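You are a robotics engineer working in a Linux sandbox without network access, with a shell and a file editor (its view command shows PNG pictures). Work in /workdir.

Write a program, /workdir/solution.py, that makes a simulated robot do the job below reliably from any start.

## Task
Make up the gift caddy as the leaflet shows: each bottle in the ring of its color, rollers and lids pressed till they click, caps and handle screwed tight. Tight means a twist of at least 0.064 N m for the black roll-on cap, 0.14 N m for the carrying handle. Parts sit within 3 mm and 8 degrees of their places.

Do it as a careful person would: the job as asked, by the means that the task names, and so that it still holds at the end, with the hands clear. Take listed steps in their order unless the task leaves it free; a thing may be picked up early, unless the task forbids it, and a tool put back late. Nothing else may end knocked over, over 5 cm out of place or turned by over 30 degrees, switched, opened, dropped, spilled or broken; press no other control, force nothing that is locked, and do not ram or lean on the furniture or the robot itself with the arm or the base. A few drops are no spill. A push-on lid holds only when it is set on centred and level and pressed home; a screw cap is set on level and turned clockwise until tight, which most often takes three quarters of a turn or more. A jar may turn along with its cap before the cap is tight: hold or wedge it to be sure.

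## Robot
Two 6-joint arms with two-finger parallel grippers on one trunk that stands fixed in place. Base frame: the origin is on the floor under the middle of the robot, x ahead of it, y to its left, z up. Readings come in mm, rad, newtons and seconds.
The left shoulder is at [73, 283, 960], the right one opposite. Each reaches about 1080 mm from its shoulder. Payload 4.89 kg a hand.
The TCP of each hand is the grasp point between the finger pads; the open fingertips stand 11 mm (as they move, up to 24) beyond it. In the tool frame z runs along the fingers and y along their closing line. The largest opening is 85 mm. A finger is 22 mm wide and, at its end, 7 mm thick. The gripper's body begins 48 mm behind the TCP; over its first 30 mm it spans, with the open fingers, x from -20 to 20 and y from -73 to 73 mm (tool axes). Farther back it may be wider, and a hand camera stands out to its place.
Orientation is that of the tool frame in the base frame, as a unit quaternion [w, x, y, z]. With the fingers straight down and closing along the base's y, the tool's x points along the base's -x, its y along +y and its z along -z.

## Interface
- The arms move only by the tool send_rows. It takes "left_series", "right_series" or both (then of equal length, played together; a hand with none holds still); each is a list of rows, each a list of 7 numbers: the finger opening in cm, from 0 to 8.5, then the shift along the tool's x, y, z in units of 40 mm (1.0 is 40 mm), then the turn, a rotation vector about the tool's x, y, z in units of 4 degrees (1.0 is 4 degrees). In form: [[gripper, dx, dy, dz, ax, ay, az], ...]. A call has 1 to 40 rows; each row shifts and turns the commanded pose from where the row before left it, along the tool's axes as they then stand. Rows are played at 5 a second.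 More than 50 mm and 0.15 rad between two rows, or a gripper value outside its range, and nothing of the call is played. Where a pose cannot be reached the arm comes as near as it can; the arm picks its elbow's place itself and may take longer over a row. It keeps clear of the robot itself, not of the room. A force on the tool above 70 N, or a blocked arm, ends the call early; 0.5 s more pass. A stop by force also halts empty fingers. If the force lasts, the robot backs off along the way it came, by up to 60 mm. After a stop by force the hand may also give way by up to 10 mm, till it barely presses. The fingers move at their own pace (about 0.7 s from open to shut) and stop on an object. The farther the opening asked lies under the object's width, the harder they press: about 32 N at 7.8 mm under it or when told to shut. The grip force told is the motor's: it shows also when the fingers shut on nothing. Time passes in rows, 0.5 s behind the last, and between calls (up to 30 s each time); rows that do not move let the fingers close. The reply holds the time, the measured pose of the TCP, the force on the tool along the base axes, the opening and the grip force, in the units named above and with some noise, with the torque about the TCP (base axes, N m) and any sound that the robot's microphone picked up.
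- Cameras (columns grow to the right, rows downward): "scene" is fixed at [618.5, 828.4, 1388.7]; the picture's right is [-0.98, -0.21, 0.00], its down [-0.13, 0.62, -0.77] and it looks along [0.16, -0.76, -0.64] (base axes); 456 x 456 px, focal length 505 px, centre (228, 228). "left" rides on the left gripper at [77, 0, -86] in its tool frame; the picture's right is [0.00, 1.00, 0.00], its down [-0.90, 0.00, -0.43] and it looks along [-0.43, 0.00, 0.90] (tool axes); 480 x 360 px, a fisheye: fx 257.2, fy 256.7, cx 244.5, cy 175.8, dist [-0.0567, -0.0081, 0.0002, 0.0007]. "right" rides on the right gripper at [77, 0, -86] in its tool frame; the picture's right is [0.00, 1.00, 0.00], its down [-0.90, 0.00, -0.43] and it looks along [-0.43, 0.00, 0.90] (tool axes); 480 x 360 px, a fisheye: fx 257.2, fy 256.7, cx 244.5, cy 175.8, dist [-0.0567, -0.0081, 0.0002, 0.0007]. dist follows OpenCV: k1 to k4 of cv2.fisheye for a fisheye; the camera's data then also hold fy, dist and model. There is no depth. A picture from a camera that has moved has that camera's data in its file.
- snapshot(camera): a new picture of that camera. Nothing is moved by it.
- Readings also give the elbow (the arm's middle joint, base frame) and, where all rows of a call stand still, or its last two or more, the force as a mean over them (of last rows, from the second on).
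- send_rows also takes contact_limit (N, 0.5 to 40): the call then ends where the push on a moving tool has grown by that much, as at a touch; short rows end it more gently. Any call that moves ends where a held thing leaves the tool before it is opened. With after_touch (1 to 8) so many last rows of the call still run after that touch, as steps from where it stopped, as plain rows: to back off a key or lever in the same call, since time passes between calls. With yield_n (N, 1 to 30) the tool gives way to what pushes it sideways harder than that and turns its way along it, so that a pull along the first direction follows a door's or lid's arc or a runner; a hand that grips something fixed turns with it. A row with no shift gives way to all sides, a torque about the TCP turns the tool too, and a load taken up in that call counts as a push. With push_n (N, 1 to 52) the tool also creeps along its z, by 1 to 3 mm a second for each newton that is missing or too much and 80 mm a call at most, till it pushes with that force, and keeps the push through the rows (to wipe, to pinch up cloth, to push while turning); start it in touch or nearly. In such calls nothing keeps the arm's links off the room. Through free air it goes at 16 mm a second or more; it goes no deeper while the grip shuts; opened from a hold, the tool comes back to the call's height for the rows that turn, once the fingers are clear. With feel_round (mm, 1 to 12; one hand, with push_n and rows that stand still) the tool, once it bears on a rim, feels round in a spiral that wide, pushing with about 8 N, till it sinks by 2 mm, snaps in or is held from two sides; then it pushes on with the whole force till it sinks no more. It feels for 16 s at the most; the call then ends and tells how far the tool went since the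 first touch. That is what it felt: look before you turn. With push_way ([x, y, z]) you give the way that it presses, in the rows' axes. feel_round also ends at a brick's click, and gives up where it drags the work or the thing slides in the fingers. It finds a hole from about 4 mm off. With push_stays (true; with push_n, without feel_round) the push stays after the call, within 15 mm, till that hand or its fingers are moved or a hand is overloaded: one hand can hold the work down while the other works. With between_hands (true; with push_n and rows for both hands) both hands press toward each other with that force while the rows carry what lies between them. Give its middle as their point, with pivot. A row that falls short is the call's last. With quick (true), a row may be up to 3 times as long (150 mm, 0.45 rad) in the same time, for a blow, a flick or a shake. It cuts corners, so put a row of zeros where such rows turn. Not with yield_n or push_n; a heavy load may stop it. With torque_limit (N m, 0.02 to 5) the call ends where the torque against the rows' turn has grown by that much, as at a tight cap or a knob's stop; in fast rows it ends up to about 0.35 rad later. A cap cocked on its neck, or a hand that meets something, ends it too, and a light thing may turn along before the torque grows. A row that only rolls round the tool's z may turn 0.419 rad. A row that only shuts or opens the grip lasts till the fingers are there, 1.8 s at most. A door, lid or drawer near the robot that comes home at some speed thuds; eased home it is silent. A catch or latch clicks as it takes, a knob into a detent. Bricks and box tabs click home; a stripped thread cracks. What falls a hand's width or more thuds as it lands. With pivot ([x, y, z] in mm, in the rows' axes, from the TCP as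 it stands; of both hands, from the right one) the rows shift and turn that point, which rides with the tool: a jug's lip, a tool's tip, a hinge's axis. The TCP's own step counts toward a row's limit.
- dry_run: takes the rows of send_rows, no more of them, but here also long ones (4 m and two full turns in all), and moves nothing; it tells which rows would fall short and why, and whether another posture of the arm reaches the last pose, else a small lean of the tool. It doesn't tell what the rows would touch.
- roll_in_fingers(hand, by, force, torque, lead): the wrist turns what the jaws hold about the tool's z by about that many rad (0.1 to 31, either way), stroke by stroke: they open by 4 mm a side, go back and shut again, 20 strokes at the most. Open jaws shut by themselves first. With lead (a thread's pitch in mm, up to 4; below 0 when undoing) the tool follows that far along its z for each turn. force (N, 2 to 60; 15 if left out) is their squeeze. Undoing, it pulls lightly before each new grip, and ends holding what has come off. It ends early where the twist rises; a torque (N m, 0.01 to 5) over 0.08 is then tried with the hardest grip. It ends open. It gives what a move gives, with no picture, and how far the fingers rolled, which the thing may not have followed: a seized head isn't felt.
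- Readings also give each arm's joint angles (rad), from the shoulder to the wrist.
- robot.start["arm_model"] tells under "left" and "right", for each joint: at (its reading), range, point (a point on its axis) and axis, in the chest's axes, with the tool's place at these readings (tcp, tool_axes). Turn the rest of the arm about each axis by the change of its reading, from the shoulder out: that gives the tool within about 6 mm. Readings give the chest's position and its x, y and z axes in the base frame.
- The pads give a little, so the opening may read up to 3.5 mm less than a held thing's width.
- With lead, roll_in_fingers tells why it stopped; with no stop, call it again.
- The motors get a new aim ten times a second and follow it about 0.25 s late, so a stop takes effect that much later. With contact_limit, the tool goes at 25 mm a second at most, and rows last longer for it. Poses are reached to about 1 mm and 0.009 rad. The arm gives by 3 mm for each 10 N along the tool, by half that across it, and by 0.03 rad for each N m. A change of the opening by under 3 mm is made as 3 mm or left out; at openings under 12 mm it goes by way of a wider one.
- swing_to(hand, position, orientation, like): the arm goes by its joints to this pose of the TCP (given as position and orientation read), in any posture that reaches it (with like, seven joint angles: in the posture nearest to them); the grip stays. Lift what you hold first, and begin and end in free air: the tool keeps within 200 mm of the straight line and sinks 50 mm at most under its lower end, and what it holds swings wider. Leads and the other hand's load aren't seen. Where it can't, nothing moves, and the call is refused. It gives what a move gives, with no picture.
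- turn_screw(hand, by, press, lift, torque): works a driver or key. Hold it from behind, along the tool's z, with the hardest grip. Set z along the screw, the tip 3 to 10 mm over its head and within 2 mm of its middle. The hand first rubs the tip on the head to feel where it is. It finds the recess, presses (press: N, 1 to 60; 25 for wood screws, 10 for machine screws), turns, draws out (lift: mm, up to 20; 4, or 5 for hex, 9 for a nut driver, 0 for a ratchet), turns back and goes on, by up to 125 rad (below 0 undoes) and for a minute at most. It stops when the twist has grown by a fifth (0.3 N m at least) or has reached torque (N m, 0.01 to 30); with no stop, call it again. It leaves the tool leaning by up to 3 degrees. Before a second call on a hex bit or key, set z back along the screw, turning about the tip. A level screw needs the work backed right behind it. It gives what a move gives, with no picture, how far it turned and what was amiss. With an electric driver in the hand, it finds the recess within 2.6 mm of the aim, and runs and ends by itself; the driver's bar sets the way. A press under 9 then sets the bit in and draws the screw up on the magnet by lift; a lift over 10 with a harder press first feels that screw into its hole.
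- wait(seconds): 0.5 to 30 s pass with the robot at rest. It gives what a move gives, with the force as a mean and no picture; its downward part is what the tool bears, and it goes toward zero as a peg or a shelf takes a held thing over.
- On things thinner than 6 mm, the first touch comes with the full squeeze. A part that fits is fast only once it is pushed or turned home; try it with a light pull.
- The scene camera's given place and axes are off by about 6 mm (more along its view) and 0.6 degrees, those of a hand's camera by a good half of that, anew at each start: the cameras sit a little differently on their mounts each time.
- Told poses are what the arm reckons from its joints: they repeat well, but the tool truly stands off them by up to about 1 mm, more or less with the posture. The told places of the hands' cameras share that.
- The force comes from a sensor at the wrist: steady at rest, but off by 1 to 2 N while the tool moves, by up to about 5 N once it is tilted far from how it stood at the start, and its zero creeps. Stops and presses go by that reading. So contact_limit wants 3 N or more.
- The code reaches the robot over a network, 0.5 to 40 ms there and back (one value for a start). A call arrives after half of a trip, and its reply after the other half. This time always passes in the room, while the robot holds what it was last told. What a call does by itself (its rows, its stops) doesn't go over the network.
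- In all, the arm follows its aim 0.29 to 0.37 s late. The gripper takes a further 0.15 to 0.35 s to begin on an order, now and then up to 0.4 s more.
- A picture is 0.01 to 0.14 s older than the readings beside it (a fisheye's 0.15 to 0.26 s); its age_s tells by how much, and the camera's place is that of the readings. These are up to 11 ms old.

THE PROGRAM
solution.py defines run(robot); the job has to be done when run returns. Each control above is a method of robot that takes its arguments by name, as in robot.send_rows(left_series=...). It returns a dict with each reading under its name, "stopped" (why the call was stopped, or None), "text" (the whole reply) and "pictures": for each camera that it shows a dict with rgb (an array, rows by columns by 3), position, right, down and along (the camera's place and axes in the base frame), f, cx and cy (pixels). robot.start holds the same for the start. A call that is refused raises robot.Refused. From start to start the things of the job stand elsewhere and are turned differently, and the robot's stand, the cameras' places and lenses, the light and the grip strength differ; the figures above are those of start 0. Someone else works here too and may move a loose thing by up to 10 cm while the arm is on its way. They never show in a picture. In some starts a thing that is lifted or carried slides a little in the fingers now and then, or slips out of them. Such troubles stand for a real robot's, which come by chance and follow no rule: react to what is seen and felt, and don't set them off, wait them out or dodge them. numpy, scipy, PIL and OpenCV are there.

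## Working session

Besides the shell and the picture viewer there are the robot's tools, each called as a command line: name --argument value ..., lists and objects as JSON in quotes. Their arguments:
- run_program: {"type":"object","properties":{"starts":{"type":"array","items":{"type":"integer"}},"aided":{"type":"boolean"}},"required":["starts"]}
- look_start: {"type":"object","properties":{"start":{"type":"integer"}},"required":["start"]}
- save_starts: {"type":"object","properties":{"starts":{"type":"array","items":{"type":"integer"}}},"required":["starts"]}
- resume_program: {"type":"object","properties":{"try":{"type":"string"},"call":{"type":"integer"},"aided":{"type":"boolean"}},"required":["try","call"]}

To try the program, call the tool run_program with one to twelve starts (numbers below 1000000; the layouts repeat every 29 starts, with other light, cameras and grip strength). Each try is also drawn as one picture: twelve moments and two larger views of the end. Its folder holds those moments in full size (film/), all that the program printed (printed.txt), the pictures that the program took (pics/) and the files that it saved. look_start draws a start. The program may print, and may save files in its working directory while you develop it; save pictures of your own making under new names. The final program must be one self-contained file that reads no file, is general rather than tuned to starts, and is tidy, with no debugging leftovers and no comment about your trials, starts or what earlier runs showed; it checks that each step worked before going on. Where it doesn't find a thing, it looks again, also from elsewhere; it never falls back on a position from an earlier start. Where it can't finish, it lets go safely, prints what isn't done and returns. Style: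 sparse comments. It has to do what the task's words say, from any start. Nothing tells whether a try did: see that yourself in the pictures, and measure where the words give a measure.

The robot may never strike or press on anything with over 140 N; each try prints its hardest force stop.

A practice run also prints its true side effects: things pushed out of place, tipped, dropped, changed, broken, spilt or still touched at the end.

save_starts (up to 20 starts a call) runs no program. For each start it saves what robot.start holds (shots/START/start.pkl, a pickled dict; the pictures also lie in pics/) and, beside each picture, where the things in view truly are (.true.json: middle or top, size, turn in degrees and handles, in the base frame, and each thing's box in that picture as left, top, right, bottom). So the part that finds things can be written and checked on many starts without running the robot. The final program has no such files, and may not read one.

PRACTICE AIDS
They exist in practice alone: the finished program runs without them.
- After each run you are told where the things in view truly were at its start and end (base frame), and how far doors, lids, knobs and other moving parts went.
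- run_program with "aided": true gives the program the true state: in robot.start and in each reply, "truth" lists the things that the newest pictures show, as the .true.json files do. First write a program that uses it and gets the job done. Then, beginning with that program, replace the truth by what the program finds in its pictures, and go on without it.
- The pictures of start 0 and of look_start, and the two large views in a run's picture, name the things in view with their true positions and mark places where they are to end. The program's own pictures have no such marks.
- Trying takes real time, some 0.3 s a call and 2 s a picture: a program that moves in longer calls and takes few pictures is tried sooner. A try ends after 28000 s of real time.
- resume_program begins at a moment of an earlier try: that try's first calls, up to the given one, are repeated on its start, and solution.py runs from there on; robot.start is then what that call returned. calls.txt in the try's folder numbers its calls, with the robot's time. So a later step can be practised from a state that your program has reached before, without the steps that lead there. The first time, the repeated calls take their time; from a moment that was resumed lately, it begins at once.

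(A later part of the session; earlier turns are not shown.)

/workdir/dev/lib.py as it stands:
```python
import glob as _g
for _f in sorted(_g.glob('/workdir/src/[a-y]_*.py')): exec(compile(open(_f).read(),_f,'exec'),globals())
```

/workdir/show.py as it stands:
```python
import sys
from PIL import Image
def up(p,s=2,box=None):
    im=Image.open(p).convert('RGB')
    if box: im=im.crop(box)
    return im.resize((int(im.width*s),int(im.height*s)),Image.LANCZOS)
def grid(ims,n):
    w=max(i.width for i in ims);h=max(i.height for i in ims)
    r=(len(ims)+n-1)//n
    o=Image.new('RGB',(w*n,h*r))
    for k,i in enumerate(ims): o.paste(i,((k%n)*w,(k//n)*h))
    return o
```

```bash
cd /workdir; cat dev/review.py dev/label.py; cat dev/train.py; cat dev/fitall.py; cat xl.py; ps aux | grep python | head
```

```text
from label import *
from show import grid
def undump(L): return [Thing(*a) for a in L]
def crop(e,v,t,size=110,span=None,draw=True,label=''):
    span=span or (max(LENGTH[t.kind],2*RADIUS[t.kind])*.62+9)
    z=unit(t.middle-v.eye); x=unit(np.cross(v.axes[:,1],z)); y=np.cross(z,x); g=(np.arange(size)+.5-size/2)*2*span/size
    P=t.middle+g[None,:,None]*x+g[:,None,None]*y; im=cv2.remap(e['rgb'],v.pixels(P).astype(np.float32),None,cv2.INTER_CUBIC)
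    im=np.ascontiguousarray((255*(im/255.)**.8).astype(np.uint8)); d=norm(t.middle-v.eye)
    for k,part in enumerate(SHAPES[t.kind] if draw else ()):
        if not shows(part,t.p,t.R,v.eye): continue
        Q=outline(t,part,v.eye)[0]-v.eye; uv=np.c_[Q@x,Q@y]/(Q@z)[:,None]*d*size/2/span+size/2-.5
        for u in np.rint(uv).astype(int):
            if 0<=u[0]<size-1 and 0<=u[1]<size-1: im[u[1],u[0]]={'face':(0,255,0),'hollow':(0,0,255),'colour':(255,255,0)}.get(part.channel,(255,0,0))
    cv2.putText(im,label,(1,9),0,.33,(255,255,255),1); return im
def seen_best(t,E,V,T,n=2):
    out=[]
    for e,v in zip(E,V):
        u=v.pixels(t.middle)
        if not(40<u[0]<440 and 25<u[1]<215): continue
        d=norm(t.middle-v.eye); ray=unit(t.middle-v.eye)
        for o in T:
            if o is not t and o.kind in PARTS:
                for f in(.15,.5,.85):
                    c=o.at([0,0,LENGTH[o.kind]*f])-v.eye
                    if c@ray<norm(t.middle-v.eye) and norm(c-ray*(c@ray))<RADIUS[o.kind]+4: d+=60
        out.append((d,e,v))
    return [(e,v) for _,e,v in sorted(out,key=lambda a:a[0])[:n]]
def load_fit(s):
    D=load_start(s); F=pickle.load(open(f'/workdir/dev/fits/{s}.pkl','rb')); E=D['log']; return E,[View(e,F['M'][e['hand']],None) for e in E],F,undump(F['things'])
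if __name__=='__main__':
    cond=eval('lambda t,src,s,i:'+sys.argv[1]); size=int(sys.argv[2]); n=int(sys.argv[3]); cols=int(sys.argv[4]); ims=[]
    for s in range(58,86):
        E,V,F,T=load_fit(s)
        for i,(t,src) in enumerate(zip(T,F['src'])):
            if t.kind in PARTS and cond(t,src,s,i):
                ims.append(Image.fromarray(np.hstack([crop(e,v,t,size,label=f'{s}.{i}'*(k==0)) for k,(e,v) in enumerate(seen_best(t,E,V,T,n))])))
    print(len(ims)); grid(ims,cols).save('/workdir/v/a.png')
from data import *
from lib import *
from scipy.spatial import ConvexHull
CH={n:i for i,n in enumerate(CHANNELS)}; NC=len(CHANNELS); IGN=1<<30
def bits(*n): return sum(1<<CH[k] for k in n)
_rays={}
def cam_rays(v):
    k=(tuple(v.focal),tuple(v.centre))
    if k not in _rays:
        uv=np.stack(np.meshgrid(np.arange(480),np.arange(360)),-1); _rays[k]=(v.rays(uv)@v.axes).astype(np.float32)
    return _rays[k]@v.axes.T.astype(np.float32)
_pl={}
def planes(P,cache=True):
    k=P.tobytes()
    if k not in _pl or not cache:
        if np.ptp(P[:,2])<1e-6: P=np.vstack([P,P-[0,0,.01]])
        e=np.unique(np.round(ConvexHull(P).equations,6),axis=0).astype(np.float32)
        if not cache: return e
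        _pl[k]=e
    return _pl[k]
class Canvas:
    def __init__(s,v): s.v=v; s.D=cam_rays(v); s.z=np.full((360,480),1e5,np.float32); s.c=np.zeros((360,480),np.int32)
    def cast(s,P,p,R,cache=True):
        W=P@R.T+p; v=s.v
        if np.ptp(W,axis=0).max()>60 and len(W)<40: W=(W[:,None,None]+(W[None,:,None]-W[:,None,None])*np.linspace(0,1,9)[:,None]).reshape(-1,3)
        if (unit(W-v.eye)@v.axes[:,2]).max()<.3 and norm(W-v.eye).min()>np.ptp(W,axis=0).max(): return None
        uv=v.pixels(W); lo=np.clip(np.floor(uv.min(0))-6,0,[480,360]).astype(int); hi=np.clip(np.ceil(uv.max(0))+7,0,[480,360]).astype(int)
        if (hi<=lo).any(): return None
        roi=np.s_[lo[1]:hi[1],lo[0]:hi[0]]; E=planes(P,cache); n=(E[:,:3]@R.T).astype(np.float32); d=(E[:,3]+n@(v.eye-p)).astype(np.float32)
        a=s.D[roi]@n.T; a[abs(a)<1e-9]=1e-9; t=-d/a
        t0=np.where(a<0,t,-1e9).max(-1); t1=np.where(a>0,t,1e9).min(-1)
        return roi,np.where((t0<=t1)&(t0>0),t0,np.inf)
    def draw(s,P,p,R,code,bias=0,cache=True):
        r=s.cast(P,p,R,cache)
        if r is None: return
        roi,t=r; t=t-bias; m=t<s.z[roi]; s.z[roi][m]=t[m]; s.c[roi][m]=code
    def thing(s,t):
        S=SHAPES[t.kind]; base=bits(S[0].channel)
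        for k,pt in enumerate(S):
            for i,P in enumerate(pt.pieces):
                ch=pt.channel
                if ch=='colour': ch=t.colour if t.kind=='bottle' else COLOURS[i]
                code=base|bits(ch)
                if t.kind=='caddy' and k>1: code|=bits('face')
                if t.kind=='caddy' and k==3 and i<4: code|=bits(COLOURS[i])
                if pt.facing and np.ptp(P[:,2])<1e-6 and pt.facing*dot(s.v.eye-t.at(P.mean(0)),t.axis)<=0: continue
                s.draw(P,t.p,t.R,code,.05*k)
def prism(circles,x):
    a=np.arange(10)*np.pi/5; return np.array([(sx*x,y+r*np.cos(b),z+r*np.sin(b)) for y,z,r in circles for b in (a if r else [0]) for sx in(-1,1)])
def gripper(w):
    h,t=w/2,fingertip(w); sw=0.58-np.arcsin((h-5.7)/57.5); kn=(30.6+32.5*np.cos(sw),-83.3+32.5*np.sin(sw))
    f=[prism([(h,t,0),(h+7.5,t,0),(h,t-37.5,0),(h+7.5,t-37.5,0)],11),prism([(h+7,t-7,3),(h+8,t-44,6.5),(h+9,t-28,5)],7),
       prism([(h+7.5,t-44.5,6),(h+25.5,t-51,6)],7),prism([(h+25.5,t-51,6.5),(*kn,6.5)],13),prism([(h+7.5,t-44.5,6.5),(13.2,-77.3,6.5)],19),prism([(*kn,6),(30.6,-83.3,7)],8)]
    return f+[P*[1,-1,1] for P in f]+[prism([(-12,-54,0),(12,-54,0),(-22,-62,0),(22,-62,0),(-38,-90,0),(38,-90,0)],20),prism([(-20,-80,0),(20,-80,0),(-30,-140,0),(30,-140,0)],30)]
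def pose_of(st,h): return np.array(st[h+'_position']),Rotation.from_quat(st[h+'_orientation'],scalar_first=True).as_matrix()
ARMS={h:Arm(pickle.load(open('/workdir/shots/0/start.pkl','rb')),h) for h in HANDS}
def render(e,v,things,table,width=None):
    """Bit codes for each pixel; IGN marks unknown pixels."""
    C=Canvas(v); rgb=e['rgb']; h=e['hand']; st=e['state']
    D=C.D; t=(TABLE-v.eye[2])/np.minimum(D[...,2],-1e-6); X=v.eye+D*t[...,None].astype(np.float32)
    on=(X[...,0]>table[0])&(X[...,0]<table[0]+TSIZE[0])&(X[...,1]>table[1])&(X[...,1]<table[1]+TSIZE[1])
    f=cv2.blur(rgb,(3,3)).astype(np.float32)+4
    teal=(f[...,1]>1.17*f[...,0])&(X[...,0]>table[0]+230)&(X[...,1]<table[1]+260)
    teal=cv2.morphologyEx(teal.astype(np.uint8),cv2.MORPH_CLOSE,np.ones((7,7)))>0
    C.z[on]=t[on]; C.c[on&~teal]=bits('table')
    for th in things: C.thing(th)
    scene=C.c.copy(); p,R=pose_of(st,h); w=width or min(max(st[h+'_gripper_width'],0),85.3)
    G=Canvas.__new__(Canvas); G.v,G.D,G.z,G.c=v,D,np.full_like(C.z,1e5),np.zeros_like(C.c)
    for P in gripper(w): G.draw(P,p,R,bits('robot'),cache=False)
    for pad in pads(p,R,w):
        if dot(v.eye-pad.p,pad.axis)>0: G.draw(SHAPES['pad'][0].pieces[0],pad.p,pad.R,bits('robot','face'),.1)
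    g=(G.c>0); front=G.z<C.z; u=g.astype(np.uint8); K=lambda n:cv2.getStructuringElement(cv2.MORPH_ELLIPSE,(n,n))
    near=C.z<norm(p-v.eye)+25
    band=(cv2.dilate(u,K(21))>0)&~(cv2.erode(u,K(11))>0)&~near
    tipzone=norm(unit(D)-unit(p+R@[0,w/2+3,fingertip(w)-12]-v.eye))<.2; tipzone|=norm(unit(D)-unit(p+R@[0,-w/2-3,fingertip(w)-12]-v.eye))<.2
    lum=f.mean(2); darkness=np.median(lum[g]) if g.any() else 40
    bg=np.percentile(lum[(scene==bits('table'))&~g],50) if ((scene==bits('table'))&~g).sum()>500 else 150
    dark=lum<darkness+.28*(bg-darkness)
    out=np.where(g&front,G.c,scene)
    clear=((scene&bits('table','board'))>0)|(scene==0)&on
    gd=cv2.dilate(u,K(21))>0
    padcore=(G.z<1e4)&tipzone
    out[band&clear&dark&~g&~tipzone]=bits('robot'); m=band&clear&~dark&g&~padcore; out[m]=scene[m]
    out[band&~clear&~(padcore|tipzone&~g)]|=IGN
    uv=np.stack(np.meshgrid(np.arange(480),np.arange(360)),-1); black=(norm(uv-v.centre)>250)&(cv2.blur(rgb,(3,3)).max(2)<22)|(norm(uv-v.centre)>263)
    out[black]=bits('robot'); out[(cv2.dilate(black.astype(np.uint8),K(7))>0)&~black]|=IGN
    o=OTHER[h]; po,Ro=pose_of(st,o); wo=int(np.clip(st[o+'_gripper_width'],0,85)); A=ARMS[o]
    B=np.vstack([carry(hand_balls(wo),po,Ro),A.balls(np.delete(st[o+'_joint angles'],2)),ARMS[h].balls(np.delete(st[h+'_joint angles'],2))])
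    Ds=D[::4,::4]; c=B[:,:3]-v.eye; al=Ds@c.T.astype(np.float32); hit=((dot(c,c)-al*al<(B[:,3]+9)**2)&(al>0)&(al<C.z[::4,::4,None]+B[:,3]+10)).any(-1)
    if hit.any():
        hit=(cv2.resize(cv2.dilate(hit.astype(np.uint8),K(3)),(480,360),interpolation=cv2.INTER_NEAREST)>0)&~(g&front)&~near
        G.z[:]=1e5; G.c[:]=0
        for P in gripper(wo): G.draw(P,po,Ro,bits('robot'),cache=False)
        sure=(cv2.erode((G.c>0).astype(np.uint8),K(5))>0)&(G.z<C.z)&hit|hit&dark&clear&(lum<darkness*1.4)&~black&(scene>0)
        out[hit]|=IGN; out[sure]=bits('robot')
    return out
TSIZE=(758,1210)
PAL=dict(bottle=(255,0,0),roller=(0,255,255),cap=(255,0,255),pot=(0,0,255),lid=(0,255,0),dipper=(255,255,0),handle=(255,128,0),robot=(0,160,0),caddy=(0,255,128),stand=(128,0,255),board=(0,128,255),leaflet=(255,0,128),table=(255,255,255),face=(0,0,0),hollow=(255,255,255))
def overlay(rgb,code,k=2,skip=()):
    im=cv2.resize(rgb,None,fx=k,fy=k,interpolation=cv2.INTER_CUBIC); c=cv2.resize(code,None,fx=k,fy=k,interpolation=cv2.INTER_NEAREST)
    m=(c&IGN)>0; im[m]=im[m]*.7+np.array([0,0,70])
    for n in CHANNELS[::-1]:
        if n in skip: continue
        cs,_=cv2.findContours(((c>>CH[n])&1).astype(np.uint8),cv2.RETR_LIST,cv2.CHAIN_APPROX_NONE); cv2.drawContours(im,cs,-1,PAL.get(n,(90,90,255)),1)
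    return im
def pack(name,items):
    """items: (rgb, code, channels to ignore, weight). Bit 29 in a code: table unknown there."""
    A=np.zeros((len(items),360,480,4),np.uint8); meta=[]
    for i,(rgb,code,off,wt) in enumerate(items):
        code=np.where(code&IGN,IGN,code); u,inv=np.unique(code,return_inverse=True); A[i,...,:3]=rgb; A[i,...,3]=inv.reshape(code.shape)
        u=np.r_[u,np.full(256-len(u),IGN)]; y=((u[:,None]>>np.arange(NC))&1).astype(np.uint8); w=np.ones_like(y)*((u&IGN)==0)[:,None]
        w[:,[CH[k] for k in off]]=0; w[(u>>29)&1>0,CH['table']]=0; sp=[]
        for k,rep in zip(PARTS+('caddy','hollow'),(1,2,1,1,1,2,3,1,.3)):
            if k in off: continue
            n,_,stt,cen=cv2.connectedComponentsWithStats(((code>>CH[k])&1).astype(np.uint8))
            for j in range(1,n):
                if stt[j,4]>60: sp+=[cen[j]]*int(np.random.rand()+rep*min(3,np.sqrt(stt[j,4]/300)))
        meta.append(dict(y=y,wt=w.astype(np.uint8),spots=np.array(sp),w=wt*(.3+min(len(sp),12)/12)))
    os.makedirs(os.path.dirname(name),exist_ok=True); np.save(name+'.npy',A); pickle.dump(meta,open(name+'.pkl','wb'))
import os; os.environ['OPENBLAS_NUM_THREADS']='1'
import sys,time,pickle,glob,numpy as np,cv2
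cv2.setNumThreads(1)
from concurrent.futures import ThreadPoolExecutor
f32=np.float32; NC=19; W=(24,32,40,40,32); CROP=160; IGN=1<<30
def init(rng):
    def L(k,i,o,g=1.): return [(rng.standard_normal((k*k*i,o))*g*np.sqrt(2/(k*k*i))).astype(f32),np.zeros(o,f32)]
    P=[];c=3
    for n,w in enumerate(W): P+=[L(3 if n==0 else 1,4*c,w,.8),L(3,w,w,.4)]; c=w
    for w in W[-2::-1]: P+=[L(1,c,w,.4),L(3,w,w,.4)]; c=w
    P.append(L(1,c,NC,.2)); P[-1][1][:]=-3; return P
def cols(x):
    n,h,w,c=x.shape; p=np.zeros((n*(h+2)*(w+2)+2*(w+2)+2,c),f32); p[:n*(h+2)*(w+2)].reshape(n,h+2,w+2,c)[:,1:-1,1:-1]=x
    return np.ascontiguousarray(np.lib.stride_tricks.as_strided(p,(len(p)-2,3*c),p.strides))
def conv3(x,Wt):
    n,h,w,c=x.shape; X=cols(x); m=n*(h+2)*(w+2); Wt=Wt.reshape(3,3*c,-1); y=X[:m]@Wt[0]; y+=X[w+2:m+w+2]@Wt[1]; y+=X[2*(w+2):]@Wt[2]
    return y.reshape(n,h+2,w+2,-1)[:,:h,:w],X
class Tape:
    def __init__(s,P): s.P=P; s.i=0; s.st=[]; s.G=[None]*len(P)
    def layer(s,x):
        Wt,b=s.P[s.i]; s.i+=1
        if len(Wt)==x.shape[-1]: s.st.append(x); return (x.reshape(-1,len(Wt))@Wt+b).reshape(*x.shape[:3],-1)
        y,X=conv3(x,Wt); s.st.append(X); return y+b
    def back(s,g,need=True):
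        s.i-=1; Wt,b=s.P[s.i]; X=s.st.pop(); n,h,w,o=g.shape; g2=g.reshape(-1,o); gb=np.ones(len(g2),f32)@g2
        if X.ndim==4: s.G[s.i]=[X.reshape(-1,len(Wt)).T@g2,gb]; return (g2@Wt.T).reshape(n,h,w,-1)
        gp=np.zeros((n,h+2,w+2,o),f32); gp[:,:h,:w]=g; gp=gp.reshape(-1,o); m=len(gp)
        s.G[s.i]=[np.vstack([X[k*(w+2):k*(w+2)+m].T@gp for k in range(3)]),gb]
        if need: return conv3(g,np.ascontiguousarray(Wt.reshape(3,3,-1,o)[::-1,::-1].transpose(0,1,3,2)))[0]
    def refine(s,x):
        x=np.maximum(x,0); y=np.maximum(s.layer(x),0); s.st.append((x>0,y>0)); return x+y
    def rback(s,g):
        a,b=s.st.pop(); return (g+s.back(g*b))*a
def s2d(x): n,h,w,c=x.shape; return x.reshape(n,h//2,2,w//2,2,c).transpose(0,1,3,2,4,5).reshape(n,h//2,w//2,4*c)
def d2s(x): n,h,w,c=x.shape; return x.reshape(n,h,w,2,2,c//4).transpose(0,1,3,2,4,5).reshape(n,2*h,2*w,c//4)
CW=np.array([3,8,4,2,2,4,4,.4,1,2,.5,.5,.4,2,4,2,2,2,2],f32)
def grads(P,x,y,w):
    T=Tape(P); lv=[]
    for _ in W: x=T.refine(T.layer(s2d(x))); lv.append(x)
    for sk in lv[-2::-1]:
        u=T.layer(x); n,h,ww,c=u.shape; x=T.refine((sk.reshape(n,h,2,ww,2,c)+u[:,:,None,:,None]).reshape(sk.shape))
    z=T.layer(x); p=1/(1+np.exp(-np.clip(z,-20,20))); e=p-y; g=e*w; loss=(g*e).reshape(-1,NC).sum(0); g*=CW/(g.size/NC)
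    g=T.back(g); sk=[]
    for _ in W[1:]:
        g=T.rback(g); sk.append(g); g=T.back(g[:,::2,::2]+g[:,1::2,::2]+g[:,::2,1::2]+g[:,1::2,1::2])
    for k in range(len(W)-1,-1,-1):
        g=T.back(T.rback(g),k>0)
        if k: g=d2s(g)+sk[k-1]
    return T.G,loss,(y*w).reshape(-1,NC).sum(0)
class Data:
    def __init__(s,dirs):
        s.items=[]; s.w=[]
        for d in dirs:
            d,_,wt=d.partition(':')
            for f in sorted(glob.glob(d+'/*.pkl')):
                meta=pickle.load(open(f,'rb')); s.items+=[(f[:-4]+'.npy',i,m) for i,m in enumerate(meta)]; s.w+=[float(wt or 1)*m.get('w',1) for m in meta]
        s.cum=np.cumsum(s.w)/sum(s.w); print(len(s.items),'pictures',flush=True)
    def sample(s,rng):
        f,i,m=s.items[np.searchsorted(s.cum,rng.random())]; a=np.array(np.load(f,mmap_mode='r')[i])
        sp=m['spots']
        c=sp[rng.integers(len(sp))]+rng.uniform(-55,55,2) if len(sp) and rng.random()<.8 else rng.uniform([40,40],[440,320])
        k=np.exp(rng.uniform(-.2,.3)); an=rng.normal(0,.15) if rng.random()<.7 else rng.uniform(-3.2,3.2); fl=rng.choice([-1,1])
        A=np.array([[np.cos(an)*fl,-np.sin(an)],[np.sin(an)*fl,np.cos(an)]])/k; c=np.clip(c,[55,55],[425,305]); M=np.c_[A,c-A@[CROP/2,CROP/2]]
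        x=cv2.warpAffine(np.ascontiguousarray(a[...,:3]),M,(CROP,CROP),flags=cv2.WARP_INVERSE_MAP|(cv2.INTER_CUBIC if rng.random()<.7 else cv2.INTER_LINEAR),borderValue=(0,0,0)).astype(f32)/255
        code=cv2.warpAffine(np.ascontiguousarray(a[...,3]),M,(CROP,CROP),flags=cv2.WARP_INVERSE_MAP|cv2.INTER_NEAREST,borderValue=255)
        if rng.random()<.3: x=cv2.GaussianBlur(x,(0,0),rng.uniform(.4,1.))
        g=x.mean(2,keepdims=True); x=np.clip(g+(x-g)*f32(rng.uniform(.8,1.2)),0,1)**f32(np.exp(rng.normal(0,.12)))
        x=x*(np.exp(rng.normal(0,.04,3)+rng.normal(0,.16))).astype(f32)+rng.standard_normal(x.shape,f32)*f32(rng.uniform(0,.015))
        Y=m['y'];Wt=m['wt']; q=[code[a::2,b::2] for a in(0,1) for b in(0,1)]
        y=Y[q[0]]+Y[q[1]]+Y[q[2]]+Y[q[3]]; w=np.minimum(Wt[q[0]],Wt[q[3]])
        return np.clip(x,0,1)*f32(255/64)-2,y*f32(.25),w.astype(f32)
def ns(G):
    X=G/(np.linalg.norm(G)+1e-12); t=X.shape[0]>X.shape[1]; X=X.T if t else X
    for _ in range(5): A=X@X.T; X=3.4445*X+(-4.775*A+2.0315*A@A)@X
    return X.T if t else X
if __name__=='__main__':
    out,secs,lr,start=sys.argv[1],float(sys.argv[2]),float(sys.argv[3]),sys.argv[4]; D=Data(sys.argv[5:]); seed=int(time.time())
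    P=init(np.random.default_rng(0)) if start=='-' else pickle.load(open(start,'rb')); rngs=[np.random.default_rng([seed,k]) for k in range(2)]
    M=[[np.zeros_like(a) for a in l] for l in P]; V=[[np.zeros_like(a) for a in l] for l in P]; pool=ThreadPoolExecutor(2); t0=time.time(); it=0; acc=np.zeros((2,NC)); nxt=0
    def work(k):
        tot=None
        for _ in range(3):
            r=grads(P,*map(np.stack,zip(*[D.sample(rngs[k]) for _ in range(2)])))
            tot=r if tot is None else ([[a+b for a,b in zip(u,v)] for u,v in zip(tot[0],r[0])],tot[1]+r[1],tot[2]+r[2])
        return tot
    while (f:=(time.time()-t0)/secs)<1:
        R=list(pool.map(work,(0,1))); it+=1; a=lr*min(it/40,1,(1-f)*1.5+.01)
        G=[[u+v for u,v in zip(x,y)] for x,y in zip(R[0][0],R[1][0])]; nrm=np.sqrt(sum((g**2).sum() for l in G for g in l)); avg=nrm if it==1 else .98*avg+.02*min(nrm,2*avg); sc=f32(min(1,1.5*avg/nrm))
        for i,l in enumerate(P):
            for j in(0,1):
                g=G[i][j]*sc; M[i][j]+=.08*(g-M[i][j])
                if j==0 and i<len(P)-1: l[0]*=f32(1-a*.03); l[0]-=f32(a)*ns(.92*M[i][0]+.08*g).astype(f32)
                else: V[i][j]+=.01*(g*g-V[i][j]); l[j]-=f32(a*.3)*M[i][j]/(np.sqrt(V[i][j]/(1-.99**it))+1e-9)
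        acc+=np.array([R[0][1]+R[1][1],R[0][2]+R[1][2]])
        if f>nxt: nxt+=.1; print(it,'%.2f'%f,' '.join('%.0f'%v for v in 1000*acc[0]/(acc[1]+1)),flush=True); acc[:]=0; pickle.dump(P,open(out,'wb'))
    print(it,' '.join('%.0f'%v for v in 1000*acc[0]/(acc[1]+1))); pickle.dump(P,open(out,'wb'))
from boot import *
import time
COUNT=dict(bottle=4,roller=4,cap=4,pot=3,lid=3,dipper=1,handle=1)
def calibrate(caddy,V,E,M,use_pads=True,reaches=(10,7,5,3,2,2)):
    pairs=[(caddy,v) for v in V if norm(v.eye-caddy.p)<400]; pri={caddy:ON_TABLE}
    for h in HANDS if use_pads else ():
        for v,e in [(v,e) for v,e in zip(V,E) if e['hand']==h and e['state'][h+'_gripper_width']>84][:2]:
            for pad in pads(*pose_of(e['state'],h),85.2): pri[pad]=FIXED; pairs.append((pad,v))
    adjust(pri,pairs,reaches,list(M.values()))
def fit_start(s,net):
    D=load_start(s); E=D['log']; M={h:np.zeros(6) for h in HANDS}; V=[View(e,M[e['hand']],segment(e['rgb'],net)) for e in E]
    t0=time.time(); caddy=find_flat('caddy',facing([790,0,765],V,6),((620,1000),(-250,250))); calibrate(caddy,V,E,M)
    _,tb=scene0(s,D); out=[caddy]
    for k,y in(('bottle board',275),('pot board',-275)):
        vs=facing([810,y,750],V,6); out.append(fit(find_flat(k,vs,((650,1000),(y-200,y+200))),facing([810,y,750],V,12),ON_TABLE))
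    lf=[fit(Thing('leaflet',[tb[0]+405,tb[1]+643+dy,740],np.eye(3)),V,slack((50,50,.01),1e-4,.3),(30,25,20,14,10,6,4)) for dy in(-60,0,60)]
    out.append(max(lf,key=lambda t:agreement(t,V))); t1=time.time(); merits={}
    for k in PARTS:
        f=find_parts(k,V); best=sorted(f,key=f.get,reverse=True); merits[k]=[round(f[t],2) for t in best]
        for t in best[:COUNT[k]]:
            vs=facing(t.middle,V,12); t=max((fit(u,vs) for u in(t,flipped(t))),key=lambda u:merit(u,vs)); out.append(t)
            if k=='bottle': t.colour=COLOURS[colour_votes(t.at(SHAPES[k][1].inner),vs).argmax()]
    return D,M,V,out,tb,merits,(t1-t0,time.time()-t1)
def compare(D,out):
    txt=[]
    for t in D['truth']:
        k=t['name'].split()[-1].replace('block','caddy'); c=[o for o in out if o.kind==k]
        if not c: txt.append(f'no {k}'); continue
        o=min(c,key=lambda o:norm(o.middle-t['centre'])); e=o.middle-t['centre']+[0,0,12*(k=='caddy')]; tl=np.degrees(np.arccos(o.axis[2]))
        if norm(e)>2.2 or abs(tl-t['tilt'])>7: txt.append(f"{k} {t['centre']} e{np.round(e,1)} tilt {tl:.0f}/{t['tilt']}")
        if k=='bottle' and o.colour!={'tea':'green'}.get(t['name'].split()[0],t['name'].split()[0]): txt.append('colour '+t['name'])
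    return txt
def dump(out): return [(t.kind,t.p,t.R,t.colour) for t in out]
if __name__=='__main__':
    net=pickle.load(open(sys.argv[1],'rb')); os.makedirs('fits',exist_ok=True)
    for s in map(int,sys.argv[2:]):
        D,M,V,out,tb,merits,tm=fit_start(s,net); x=X0[s]
        print(s,'t%.0f/%.0f'%tm,'dM',np.round(np.r_[M['left'][:3]-x[4:7],M['right'][:3]-x[10:13]],1),'leaf',np.round(out[3].p[:2]-tb),round(np.degrees(turn_of(out[3].R)[2])),
          {k:(min(m[:COUNT[k]],default=0).__float__(),[float(v) for v in m[COUNT[k]:]] or len(m)-COUNT[k]) for k,m in merits.items() if len(m)!=COUNT[k] or min(m)<.9},compare(D,out),flush=True)
        pickle.dump(dict(M=M,things=dump(out),table=tb),open(f'fits/{s}.pkl','wb'))
import numpy as np, time, pickle
from scipy.spatial.transform import Rotation as Ro
def qR(q): return Ro.from_quat([q[1],q[2],q[3],q[0]]).as_matrix()
def Rq(R):
    q=Ro.from_matrix(R).as_quat(); return [float(q[3]),float(q[0]),float(q[1]),float(q[2])]
def rv(v): return Ro.from_rotvec(v).as_matrix()
DOWN=np.diag([-1.,1,-1])
def down(yaw=0,pitch=0):
    # pitch>0: fingers point outward (+x before yaw)
    return rv([0,0,np.radians(yaw)])@rv([0,-np.radians(pitch),0])@DOWN
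class X:
    def __init__(s,robot):
        s.r=robot; s.last=robot.start; s.g={'left':8.5,'right':8.5}
    def pose(s,h): return np.array(s.last[h+'_position']),qR(s.last[h+'_orientation'])
    def rows(s,h,p,R,step=45,ang=0.14,g=None,frm=None):
        p0,R0=frm or s.pose(h); p=np.array(p,float)
        w=Ro.from_matrix(R0.T@R).as_rotvec()
        n=max(1,int(np.ceil(max(np.linalg.norm(p-p0)/step,np.linalg.norm(w)/ang))))
        out=[];Rc=R0
        if g is not None: s.g[h]=g
        for i in range(n):
            out.append([s.g[h]]+list(Rc.T@(p-p0)/n/40)+list(np.degrees(w/n)/4)); Rc=Rc@rv(w/n)
        return [[float(v) for v in r] for r in out]
    def go(s,h,p,R,step=45,ang=0.14,g=None,hold=1,**k):
        rows=s.rows(h,p,R,step,ang,g)+[[s.g[h],0,0,0,0,0,0]]*hold
        for i in range(0,len(rows),40):
            t=time.time(); s.last=s.r.send_rows(**{h+'_series':rows[i:i+40]},**k)
            if s.last['stopped']: break
        print('go',h,np.round(p,1),'->',s.last[h+'_position'],'stop',s.last['stopped'],'pics',list(s.last['pictures']),'dt %.1f'%(time.time()-t),'F',s.last[h+'_force'],'w',s.last[h+'_gripper_width'])
        return s.last

LO=np.array([-2.96706,-1.65806,0.03491,-1.15192,-2.96706,-3.05433]);HI=np.array([2.96706,1.95477,2.86234,4.76475,2.96706,3.05433])
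def ik(h,p,R,flip=1):
    s=1 if h=='left' else -1
    z=R[:,2]; W=np.array(p,float)-242*z-np.array([60,420*s,960])
    r=np.hypot(W[0],W[1]); u=np.sqrt(max(r*r-134**2,1)); phi=np.arctan2(W[1],W[0])+s*np.arctan2(134,u)
    U=np.array([np.cos(phi),np.sin(phi),0]);V=np.array([-np.sin(phi),np.cos(phi),0])
    d=flip*np.cross(z,V); d/=np.linalg.norm(d)
    th=np.arctan2(-d[2],d@U)
    a=u-100*np.cos(th); b=W[2]+100*np.sin(th); L=np.hypot(a,b)
    c=(L*L-425**2-392**2)/(2*425*392)
    q4=np.arccos(np.clip(c,-1,1)); q2=np.arctan2(a,b)-np.arctan2(392*np.sin(q4),425+392*np.cos(q4))
    q5=(q2+q4-th+1.3)%(2*np.pi)-1.3
    n=np.cross(V,d)
    q6=np.arctan2(z@n,-s*(z@V))
    x=R[:,0]; q7=-s*np.arctan2(np.cross(-d,x)@z,-d@x)
    return np.array([-s*phi,q2,q4,q5,q6,q7]),816.9-L
CAM=np.array([77,0,-86.]); 
def aim(target,dist,yaw,pitch,row=-10):
    R=down(yaw,pitch); a=np.radians(25.6+row)
    return np.array(target,float)-R@(CAM+dist*np.array([-np.sin(a),0,np.cos(a)])),R
class Y(X):
    def __init__(s,robot): super().__init__(robot); s.log=[]
    def snap(s,h,tag=''):
        r=s.r.snapshot(camera=h); d=dict(r['pictures'][h]); d.update(hand=h,tag=tag,truth=r.get('truth'),state={k:v for k,v in s.last.items() if k not in('pictures','text','truth')}); s.log.append(d); return d
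    def save(s): pickle.dump(s.log,open('log.pkl','wb'))
    def view(s,h,target,dist,yaw,pitch,row=-10,tag=''):
        p,R=aim(target,dist,yaw,pitch,row); q,m=ik(h,p,R)
        if m<3 or abs(q[5])>3: print('unreach',p,m,q); return
        s.go(h,p,R,hold=2); return s.snap(h,tag)
def brief(r,h):
    extra={k:v for k,v in r.items() if k not in('pictures','text','truth','stopped','t','chest position','chest axes') and not any(k.startswith(p) for p in('left_','right_','left joints','right joints'))}
    return f"p{r.get(h+'_position')} F{r.get(h+'_mean force',r.get(h+'_force'))} T{r.get(h+'_torque')} w{r.get(h+'_gripper_width')} g{r.get(h+'_grasp_force')} stop={r['stopped']} {extra}"
def hole(c,X,Y,z): a=np.radians(c[2]); return np.array([c[0]+X*np.cos(a)-Y*np.sin(a),c[1]+X*np.sin(a)+Y*np.cos(a),z])
class Z(Y):
    def __init__(s,robot):
        super().__init__(robot)
        for h in('left','right'):
            w=robot.start[h+'_gripper_width']; s.g[h]=min(8.5,w/10) if robot.start[h+'_grasp_force']<5 else max(0,w/10-.8)
    def go(s,h,p,R,step=45,ang=0.14,g=None,hold=1,say='',**k):
        rows=s.rows(h,p,R,step,ang,g)+[[s.g[h],0,0,0,0,0,0]]*hold
        for i in range(0,len(rows),40):
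            s.last=s.r.send_rows(**{h+'_series':rows[i:i+40]},**k)
            if s.last['stopped']: break
        if say or s.last['stopped']: print(say,np.round(p,1),brief(s.last,h))
        return s.last
    def fine(s,h,p,R,**k):
        s.go(h,p,R,**k)
        for i in range(3):
            p0,R0=s.pose(h); e=np.linalg.norm(p0-p),np.linalg.norm(Ro.from_matrix(R0.T@R).as_rotvec())
            print('  err %.2f %.4f'%e,end='')
            if e[0]<.25 and e[1]<.003: break
            s.go(h,p,R)
        print()
    def grip(s,h,g,n=3,say='grip'):
        s.g[h]=g; s.last=s.r.send_rows(**{h+'_series':[[g,0,0,0,0,0,0]]*n}); print(say,g,brief(s.last,h))
    def still(s,h,n=3,say='still',**k):
        s.last=s.r.send_rows(**{h+'_series':[[s.g[h],0,0,0,0,0,0]]*n},**k); print(say,k,brief(s.last,h))
    def call(s,name,h,**k):
        s.last=getattr(s.r,name)(hand=h,**k); print(name,k,brief(s.last,h))
def frame(z,y):
    z=np.array(z,float);z/=np.linalg.norm(z);y=np.array(y,float);y-=z*(y@z);y/=np.linalg.norm(y);return np.c_[np.cross(y,z),y,z]
def tip(w): return 11.2+np.sqrt(57.49**2-(37-(85.4-w)/2)**2)-44
class W(Z):
    def __init__(s,robot):
        super().__init__(robot); s.cmd={h:s.pose(h) for h in('left','right')}
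    def sync(s,h): s.cmd[h]=s.pose(h)
    def go(s,h,p,R,step=45,ang=0.14,g=None,hold=0,say='',**k):
        q,m=ik(h,p,R)
        if m<0 or (q>HI).any() or (q<LO).any(): print('!! unreachable',p,np.round(q,2),m)
        rows=s.rows(h,p,R,step,ang,g,frm=s.cmd[h])+[[s.g[h],0,0,0,0,0,0]]*hold
        for i in range(0,len(rows),40):
            s.last=s.r.send_rows(**{h+'_series':rows[i:i+40]},**k)
            if s.last['stopped']: break
        s.cmd[h]=(np.array(p,float),R)
        if s.last['stopped'] or 'push_n' in k: s.sync(h)
        if say or s.last['stopped']: print(say,np.round(p,1),brief(s.last,h))
        return s.last
    def swing(s,h,p,R):
        q,m=ik(h,p,R); s.last=s.r.swing_to(hand=h,position=[float(v) for v in p],orientation=Rq(R),like=[float(v) for v in np.insert(q,2,0)]); s.cmd[h]=(np.array(p,float),R)
        print('swing',np.round(p),np.round(q,2),round(m),s.last[h+'_joint angles'],brief(s.last,h))
    def look(s,h,target,dist,yaw,pitch,row=0):
        p,R=aim(target,dist,yaw,pitch,row); s.go(h,p,R,hold=1); return s.snap(h)
_b=brief
def brief(r,h):
    extra={k:v for k,v in r.items() if k not in('pictures','text','truth','stopped','t','chest position','chest axes') and not any(k.startswith(p) for p in('left_','right_','left joints','right joints','stopped'))}
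    return f"p{r.get(h+'_position')} F{r.get(h+'_mean force',r.get(h+'_force'))} T{r.get(h+'_torque')} w{r.get(h+'_gripper_width')} g{r.get(h+'_grasp_force')} {(r['stopped'] or '')[:110]} {extra or ''}"
def fk(h,q):
    s=1 if h=='left' else -1; phi=-s*q[0]; U=np.array([np.cos(phi),np.sin(phi),0]);V=np.array([-np.sin(phi),np.cos(phi),0]);Zv=np.array([0,0,1.])
    th=q[1]+q[2]-q[3]; d=np.cos(th)*U-np.sin(th)*Zv; n=np.cross(V,d)
    Wc=np.array([60,420*s,960])+425*(np.sin(q[1])*U+np.cos(q[1])*Zv)+392*(np.sin(q[1]+q[2])*U+np.cos(q[1]+q[2])*Zv)+100*d-134*s*V
    z=np.sin(q[4])*n-s*np.cos(q[4])*V; x=rv(-s*q[5]*z)@(-d)
    return Wc+242*z,np.c_[x,np.cross(z,x),z]
def jgo(s,h,p,R,say=''):
    q0=ik(h,*s.cmd[h])[0];q1=ik(h,p,R)[0]; n=int(np.ceil(max(abs(q1-q0).max()/.08,np.linalg.norm(p-s.cmd[h][0])/30))); rows=[];cur=s.cmd[h]
    for i in range(1,n+1):
        nx=fk(h,q0+(q1-q0)*i/n); rows+=s.rows(h,*nx,frm=cur); cur=nx
    for i in range(0,len(rows),40): s.last=s.r.send_rows(**{h+'_series':rows[i:i+40]})
    s.cmd[h]=cur; print('jgo',np.round(p,1),np.round(q1,2),s.last[h+'_joint angles'],brief(s.last,h))
W.jgo=jgo
agent     4874  0.0  0.0   4320  2640 ?        S    17:54   0:00 grep python
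```

View /workdir/start0/pics/000_scene.png

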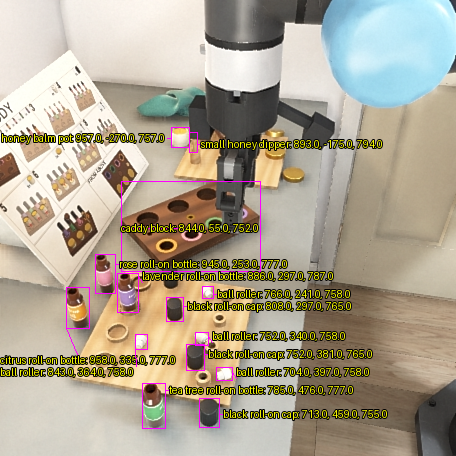

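```bash
cd /workdir; cat collect1.py; cat dev/data.py dev/boot.py show.py; cat dev/refine.py; ls runs | head -60
```

```text
import sys,time,pickle; sys.path.insert(0,'/workdir/src')
from a_geom import *
def run(robot):
    st=robot.start; arms={h:Arm(st,h) for h in HANDS}
    rng=np.random.default_rng(int(st['pictures']['scene']['rgb'].sum()))
    def pose(r,h): return np.array(r[h+'_position']),Rotation.from_quat(r[h+'_orientation'],scalar_first=True).as_matrix()
    cur={h:pose(st,h) for h in HANDS}; op={h:85. for h in HANDS}; log=[]; last=[st]
    def aim(t,dist,yaw,pitch,row):
        R=downward(rad(yaw),rad(pitch)); a=CAMERA_LEAN+rad(row); return np.array(t,float)-R@(CAMERA_AT+dist*np.array([-np.sin(a),0,np.cos(a)])),R
    def path(goals):
        qs={h:(arms[h].joints(*cur[h])[0],arms[h].joints(*goals.get(h,cur[h]))[0]) for h in HANDS}
        n=int(max(2,max(max(abs(b-a).max()/.11,norm(goals.get(h,cur[h])[0]-cur[h][0])/35) for h,(a,b) in qs.items())))+1
        return {h:a+(b-a)*np.linspace(0,1,n+1)[:,None] for h,(a,b) in qs.items()}
    def ok(goals):
        if any(arms[h].joints(*g)[1]<0 for h,g in goals.items()): return False
        Q=path(goals); B={h:np.concatenate([carry(hand_balls(85),*arms[h].pose(Q[h])),arms[h].balls(Q[h])],1) for h in HANDS}
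        for h in HANDS:
            b=B[h].reshape(-1,4); low=b[:,2]-b[:,3]
            if (low<np.where(b[:,1]-b[:,3]<-130,912,845)).any(): return False
            if (b[:,1]-b[:,3]<-572).any(): return False
            if ((b[:,0]+b[:,3]>985+(b[:,2]-800)*.3)&(abs(b[:,1])<300)).any(): return False
        return min(gap(a,b) for a,b in zip(B['left'],B['right']))>40
    def move(goals,snap=True,tag=''):
        Q=path(goals); rows={}
        for h in goals:
            P,R=arms[h].pose(Q[h]); P[0],R[0]=cur[h]; rows[h]=[]
            for i in range(1,len(P)):
                d=R[i-1].T@(P[i]-P[i-1]); w=turn_of(R[i-1].T@R[i])
                rows[h].append([op[h]/10,*(d/40).tolist(),*(np.degrees(w)/4).tolist()])
            rows[h]+=[[op[h]/10,0,0,0,0,0,0]]*2; cur[h]=(P[-1],R[-1])
        n=len(rows[h])
        for i in range(0,n,40): last[0]=robot.send_rows(**{h+'_series':r[i:i+40] for h,r in rows.items()},quick=True)
        if last[0]['stopped']:
            print(last[0]['stopped'])
            for h in HANDS: cur[h]=pose(last[0],h)
        for h in goals if snap else ():
            r=robot.snapshot(camera=h); d=dict(r['pictures'][h]); d.pop('rgb'); d.update(hand=h,tag=tag,n=r['taken'],state={k:v for k,v in last[0].items() if k not in('pictures','text','truth')}); log.append(d)
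    def rnd(h,caddy=None):
        s=SIDE[h]
        if caddy is not None: return aim([790,0,765]+rng.normal(0,15,3)*[1,1,0],rng.uniform(220,310),caddy*s+rng.normal(0,12),rng.uniform(-25,25),rng.uniform(-20,-5))
        return aim([rng.uniform(690,1020),s*rng.uniform(120,460),750],rng.uniform(150,330),rng.uniform(-150,150)*(rng.random()<.6),rng.uniform(-25,40),rng.uniform(-25,5))
    def tryit(f,**k):
        for _ in range(400):
            g=f()
            if ok(g): move(g,**k); return
        print('no view')
    park={h:(np.array([620,SIDE[h]*350,1030.]),downward()) for h in HANDS}
    move(park,snap=False)
    for h in HANDS:
        for yaw in(-110,-40,30,110): tryit(lambda:{h:rnd(h,yaw)},tag='caddy')
        tryit(lambda:{h:(np.array([700,SIDE[h]*300,1000.])+rng.normal(0,20,3),downward(0,rng.uniform(-.2,.1)))},tag='area')
    for i in range(8):
        for h in HANDS: op[h]=85. if rng.random()<.4 else float(rng.choice([0,16,26,30,38,48,58,70]))
        tryit(lambda:{h:rnd(h) for h in HANDS},tag='area')
    pickle.dump(dict(log=log,truth=st.get('truth')),open('log.pkl','wb'))
import sys,pickle,glob,json,os,numpy as np,cv2
sys.path[:0]=['/workdir','/workdir/src','/workdir/dev']
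from PIL import Image
def rundir(s): return glob.glob(f'/workdir/runs/01[567]_start{s}')[0]
def load_run(d):
    L=pickle.load(open(d+'/log.pkl','rb')); fs=sorted(glob.glob(d+'/pics/*.png')); fs=[f for f in fs if not os.path.basename(f).startswith('000_')]
    assert len(fs)==len(L['log']),(len(fs),len(L['log']))
    for e,f in zip(L['log'],fs):
        assert e['hand'] in os.path.basename(f); e['file']=f; e['rgb']=np.array(Image.open(f).convert('RGB'))
    return L
def truth(layout):
    out=[]
    for f in glob.glob(f'/workdir/shots/{layout}/pics/*.true.json')+glob.glob(f'/workdir/shots/{layout+29}/pics/*.true.json'):
        for t in json.load(open(f))['things']:
            if not any(o['name']==t['name'] and np.abs(np.subtract(o['centre'],t['centre'])).max()<3 for o in out): out.append(t)
    return sorted(out,key=lambda t:'caddy' not in t['name'])
def load_start(s):
    D=load_run(rundir(s)); D['truth']=D['truth'] or truth(s%29); return D
def cal_cam(e,x):
    from cam import Cam; from a_geom import turn
    c=Cam(e);k=4+(0 if e['hand']=='left' else 6); c.p=c.p+c.R@x[k:k+3];c.R=c.R@turn(x[k+3:k+6]/200); return c
from label import *
from cam import Cam,load
X0=pickle.load(open('/workdir/dev/cal0.pkl','rb'))
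HAND={64:([(799,132),(863,187),(773,224)],(913,69),(861,133)),65:([(1046,201),(1215,192),(1085,254)],(1208,102),(1138,60)),66:([(1411,212),(1478,222),(1553,164)],(1542,117),(1574,54)),
68:([(380,485),(431,486),(485,470)],(542,386),(466,355)),70:([(1142,339),(1081,507),(1208,505)],(1189,383),(1246,336)),71:([(1433,488),(1483,488),(1452,541)],(1536,411),(1455,405)),
73:([(461,772),(552,772),(483,830)],(579,702),(555,626)),75:([(1133,780),(1194,799),(1075,817)],(1143,670),(1208,725)),77:([(105,929),(147,1023),(43,1078)],(112,975),(193,993)),
78:([(414,1089),(462,1105),(580,1051)],(512,901),(461,967)),81:([(1466,915),(1392,1083),(1537,1079)],(1451,949),(1538,958)),84:([(795,1291),(795,1342),(857,1337)],(883,1208),(827,1262)),
85:([(1080,1349),(1199,1358),(1093,1406)],None,None),67:([(81,492),(184,492),(138,546)],None,None)}
KIND={'bottle':'bottle','roller':'roller','cap':'cap','pot':'pot','dipper':'dipper'}
def offset(T):
    d=[t for t in T if 'dipper' in t['name']][0]; return d,np.array([50.*(d['centre'][0]>925),np.round((d['centre'][1]+225)/50)*50])
def scene0(s,D,flip=1):
    x=X0[s]; T=D['truth']; d,off=offset(T); out=[Thing('caddy',[x[0],x[1],x[3]-24.8],turn(UP*x[2]/100))]
    Rb=turn(UP*rad(d['yaw']+90)); pb=np.r_[d['centre'][:2],740]-Rb@[85,50,0]; board=Thing('pot board',pb,Rb)
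    out+=[board,Thing('bottle board',[808+off[0],275+off[1],740],np.eye(3))]
    if s==84: out.append(Thing('leaflet',[995,-59,740],np.eye(3)))
    for t in T[1:]:
        k=t['name'].split()[-1]; y=rad(t['yaw']); tl=rad(t['tilt']); a=np.array([np.sin(y),-np.cos(y),0])*np.sin(tl)*flip+UP*np.cos(tl)
        if k=='pot': a=UP if t['tilt']<5 else a
        c=np.array(t['centre'],float)+[0,0,.5*(k in('cap','pot','dipper') and t['tilt']==0)]
        out.append(Thing(k,c-a*LENGTH[k]/2,upright(a),{'lavender':'lavender','tea':'green','rose':'rose','citrus':'citrus'}.get(t['name'].split()[0])))
    if s in HAND:
        e=[e for e in D['log'] if e['hand']=='right'][4]; c0=Cam(e); c1=cal_cam(e,x); k=s-62; o=np.array([k%5*334,k//5*287])
        def at(px,z): u=(np.array(px)-o)*1.5; return c1.hit(c0.proj([820+215-u[1],-330+250-u[0],752]),z)
        def outside(P): return (abs(board.local(P))[:2]-[118,114]).max()
        lids,kn,tp=HAND[s]
        for px in lids:
            g=outside(at(px,757)); z=762 if g<0 else 752 if g>23 else 758; out.append(Thing('lid',at(px,z)-UP*12,np.eye(3)))
        if kn:
            a=at(kn,765 if outside(at(kn,760))<5 else 755); b=at(tp,757 if outside(at(tp,755))<0 else 750); ax=unit(a-b); out.append(Thing('handle',a-ax*124,upright(ax)))
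        else: out.append(Thing('handle',board.at([85,-50,20]),np.eye(3)))
    return out,(593+off[0],-643+off[1])
def views0(s,D):
    x=X0[s]; M={'left':np.r_[x[4:7],x[7:10]/200],'right':np.r_[x[10:13],x[13:16]/200]}
    return M,[View(e,M[e['hand']],None) for e in D['log']]
if __name__=='__main__':
    from show import grid
    import time
    s=int(sys.argv[1]); D=load_start(s); M,V=views0(s,D); th,tb=scene0(s,D); ims=[]
    for i in map(int,sys.argv[2:]):
        t=time.time(); ims.append(Image.fromarray(overlay(D['log'][i]['rgb'],render(D['log'][i],V[i],th,tb)))); print(time.time()-t)
    grid(ims,2).save('/workdir/v/a.png')
import sys
from PIL import Image
def up(p,s=2,box=None):
    im=Image.open(p).convert('RGB')
    if box: im=im.crop(box)
    return im.resize((int(im.width*s),int(im.height*s)),Image.LANCZOS)
def grid(ims,n):
    w=max(i.width for i in ims);h=max(i.height for i in ims)
    r=(len(ims)+n-1)//n
    o=Image.new('RGB',(w*n,h*r))
    for k,i in enumerate(ims): o.paste(i,((k%n)*w,(k//n)*h))
    return o
from review import *
import lib
def pedges(thing,view,reach,raw=False):
    steps=np.arange(-reach-1,reach+1.01,.5); rows=[]
    for k,part in enumerate(SHAPES[thing.kind]):
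        if part.channel=='colour' and thing.kind=='bottle' or k and thing.kind=='roller': continue
        P,N=outline(thing,part,view.eye) if shows(part,thing.p,thing.R,view.eye) else ((),())
        if not len(P): continue
        px=norm(P-view.eye)*PIXEL; uv=view.pixels(P[:,None]+(N*px[:,None])[:,None]*steps[:,None]).astype(np.float32)
        I=cv2.remap(view.img,uv,None,cv2.INTER_CUBIC,borderMode=cv2.BORDER_REPLICATE); g=norm(I[:,2:]-I[:,:-2]); c=steps[1:-1]
        pk=(g[:,1:-1]>=g[:,2:])&(g[:,1:-1]>g[:,:-2]); sc=pk*g[:,1:-1]*np.exp(-.5*(c[1:-1]/reach)**2); j=sc.argmax(1)+1; i=np.arange(len(P))
        den=g[i,j-1]-2*g[i,j]+g[i,j+1]; miss=c[j]+.25*np.clip((g[i,j-1]-g[i,j+1])/np.minimum(den,-1e-6),-1,1)
        u=np.rint(view.pixels(P)).astype(int); ins=(u[:,0]>3)&(u[:,0]<476)&(u[:,1]>3)&(u[:,1]<356); u=np.clip(u,0,[479,359])
        vis=ins&(view.depth[u[:,1],u[:,0]]>norm(P-view.eye)-2.2*RADIUS.get(thing.kind,10)-3)&~view.robot[u[:,1],u[:,0]]
        rows.append((P,N,miss,px,pk.any(1)*vis*np.clip(g[i,j]/.12,0,1)**2*(1 if k==0 else .5),np.zeros(len(P),bool))+((np.full(len(P),k),vis) if raw else ()))
    if raw: return [np.concatenate(a) for a in zip(*rows)] if rows else None
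    return Edges(*map(np.concatenate,zip(*rows))) if rows else None
def attach(E,V,T):
    for e,v in zip(E,V):
        v.img=np.sqrt(cv2.GaussianBlur(e['rgb'].astype(np.float32),(0,0),.5)/255+.01)*1.5
        C=Canvas(v)
        for t in T:
            for P in SHAPES[t.kind][0].pieces: C.draw(P,t.p,t.R,1)
        v.depth=C.z.copy(); C.c[:]=0; st=e['state']; h=e['hand']; p,R=pose_of(st,h)
        for P in gripper(min(max(st[h+'_gripper_width'],0),85.3)): C.draw(P,p,R,2,cache=False)
        v.robot=cv2.dilate((C.c==2).astype(np.uint8),np.ones((13,13)))>0
def near_views(t,V,n=12):
    ok=[v for v in V if (abs(v.pixels(t.middle)-[240,180])<[215,165]).all() and dot(unit(t.middle-v.eye),v.axes[:,2])>.5]
    return sorted(ok,key=lambda v:norm(v.eye-t.middle))[:n]
def pfit(t,vs,prior=LOOSE,reaches=(5,4,3,3,2,2,1.5,1.5)):
    old=lib.edges; lib.edges=pedges
    try: return fit(t,vs,prior,reaches)
    finally: lib.edges=old
def pscore(t,vs):
    a=b=0
    for v in vs:
        r=pedges(t,v,2,True)
        if r: a+=(r[4]/(1+(r[2]/.7)**2)).sum(); b+=(r[7]*np.where(r[6]==0,1,.5)).sum()
    return a/(b+10)
def tilt(t): return np.degrees(np.arccos(np.clip(t.axis[2],-1,1)))
def dump(out): return [(t.kind,t.p,t.R,t.colour) for t in out]
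def cand(k,c,a): return Thing(k,np.array(c)-np.array(a)*LENGTH[k]/2,upright(np.array(a,float)))
if __name__=='__main__':
  for s in map(int,sys.argv[1:]):
    E,V,F,T=load_fit(s); attach(E,V,[t for t,i in zip(T,F['src']) if i>0 or t.kind!='cap']); txt=[]
    for i,(t,src) in enumerate(zip(T,F['src'])):
        if t.kind not in PARTS: continue
        vs=near_views(t,V); m=t.middle
        if t.kind=='cap' and src<0:
            C=[t]+[cand('cap',[*m[:2],z],UP) for z in(755.5,765.5)]+[cand('cap',[*m[:2],753],heading(np.float64(h))) for h in np.arange(12)*np.pi/6]
            t=max((pfit(u,vs,slack((8,8,3),.15),(7,6,5,4,3,2,2,1.5)) for u in C),key=lambda u:pscore(u,vs)); T[i]=pfit(t,vs)
            if tilt(T[i])<6: T[i]=pfit(cand('cap',T[i].middle,UP),vs,slack(5,1e-4))
        elif src<0:
            pfit(t,vs,slack(3,.1))
            if tilt(t)<3.5: T[i]=pfit(cand(t.kind,t.middle,UP),vs,slack(5,1e-4))
        else:
            pfit(t,vs,slack(.1,.001 if tilt(t)<2 else .02))
        t=T[i]; sc=pscore(t,vs)
        if src<0 or sc<.3: txt.append(f'{t.kind}{i} z{t.middle[2]:.1f} t{tilt(t):.0f} s{sc:.2f}')
    print(s,'; '.join(txt),flush=True); F['things']=dump(T); pickle.dump(F,open(f'fits/{s}.pkl','wb'))
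002_start1
004_start1
005_start1
006_start1
007_start1
008_start1
009_start1
010_start1
011_start1
012_start1
013_start1
014_start1
015_start58
015_start59
015_start60
015_start61
016_start62
016_start63
016_start64
016_start65
016_start66
016_start67
016_start68
016_start69
016_start70
016_start71
016_start72
016_start73
017_start74
017_start75
017_start76
017_start77
017_start78
017_start79
017_start80
017_start81
017_start82
017_start83
017_start84
017_start85
018_start9
019_start9
020_start9
021_start9
022_start9
```

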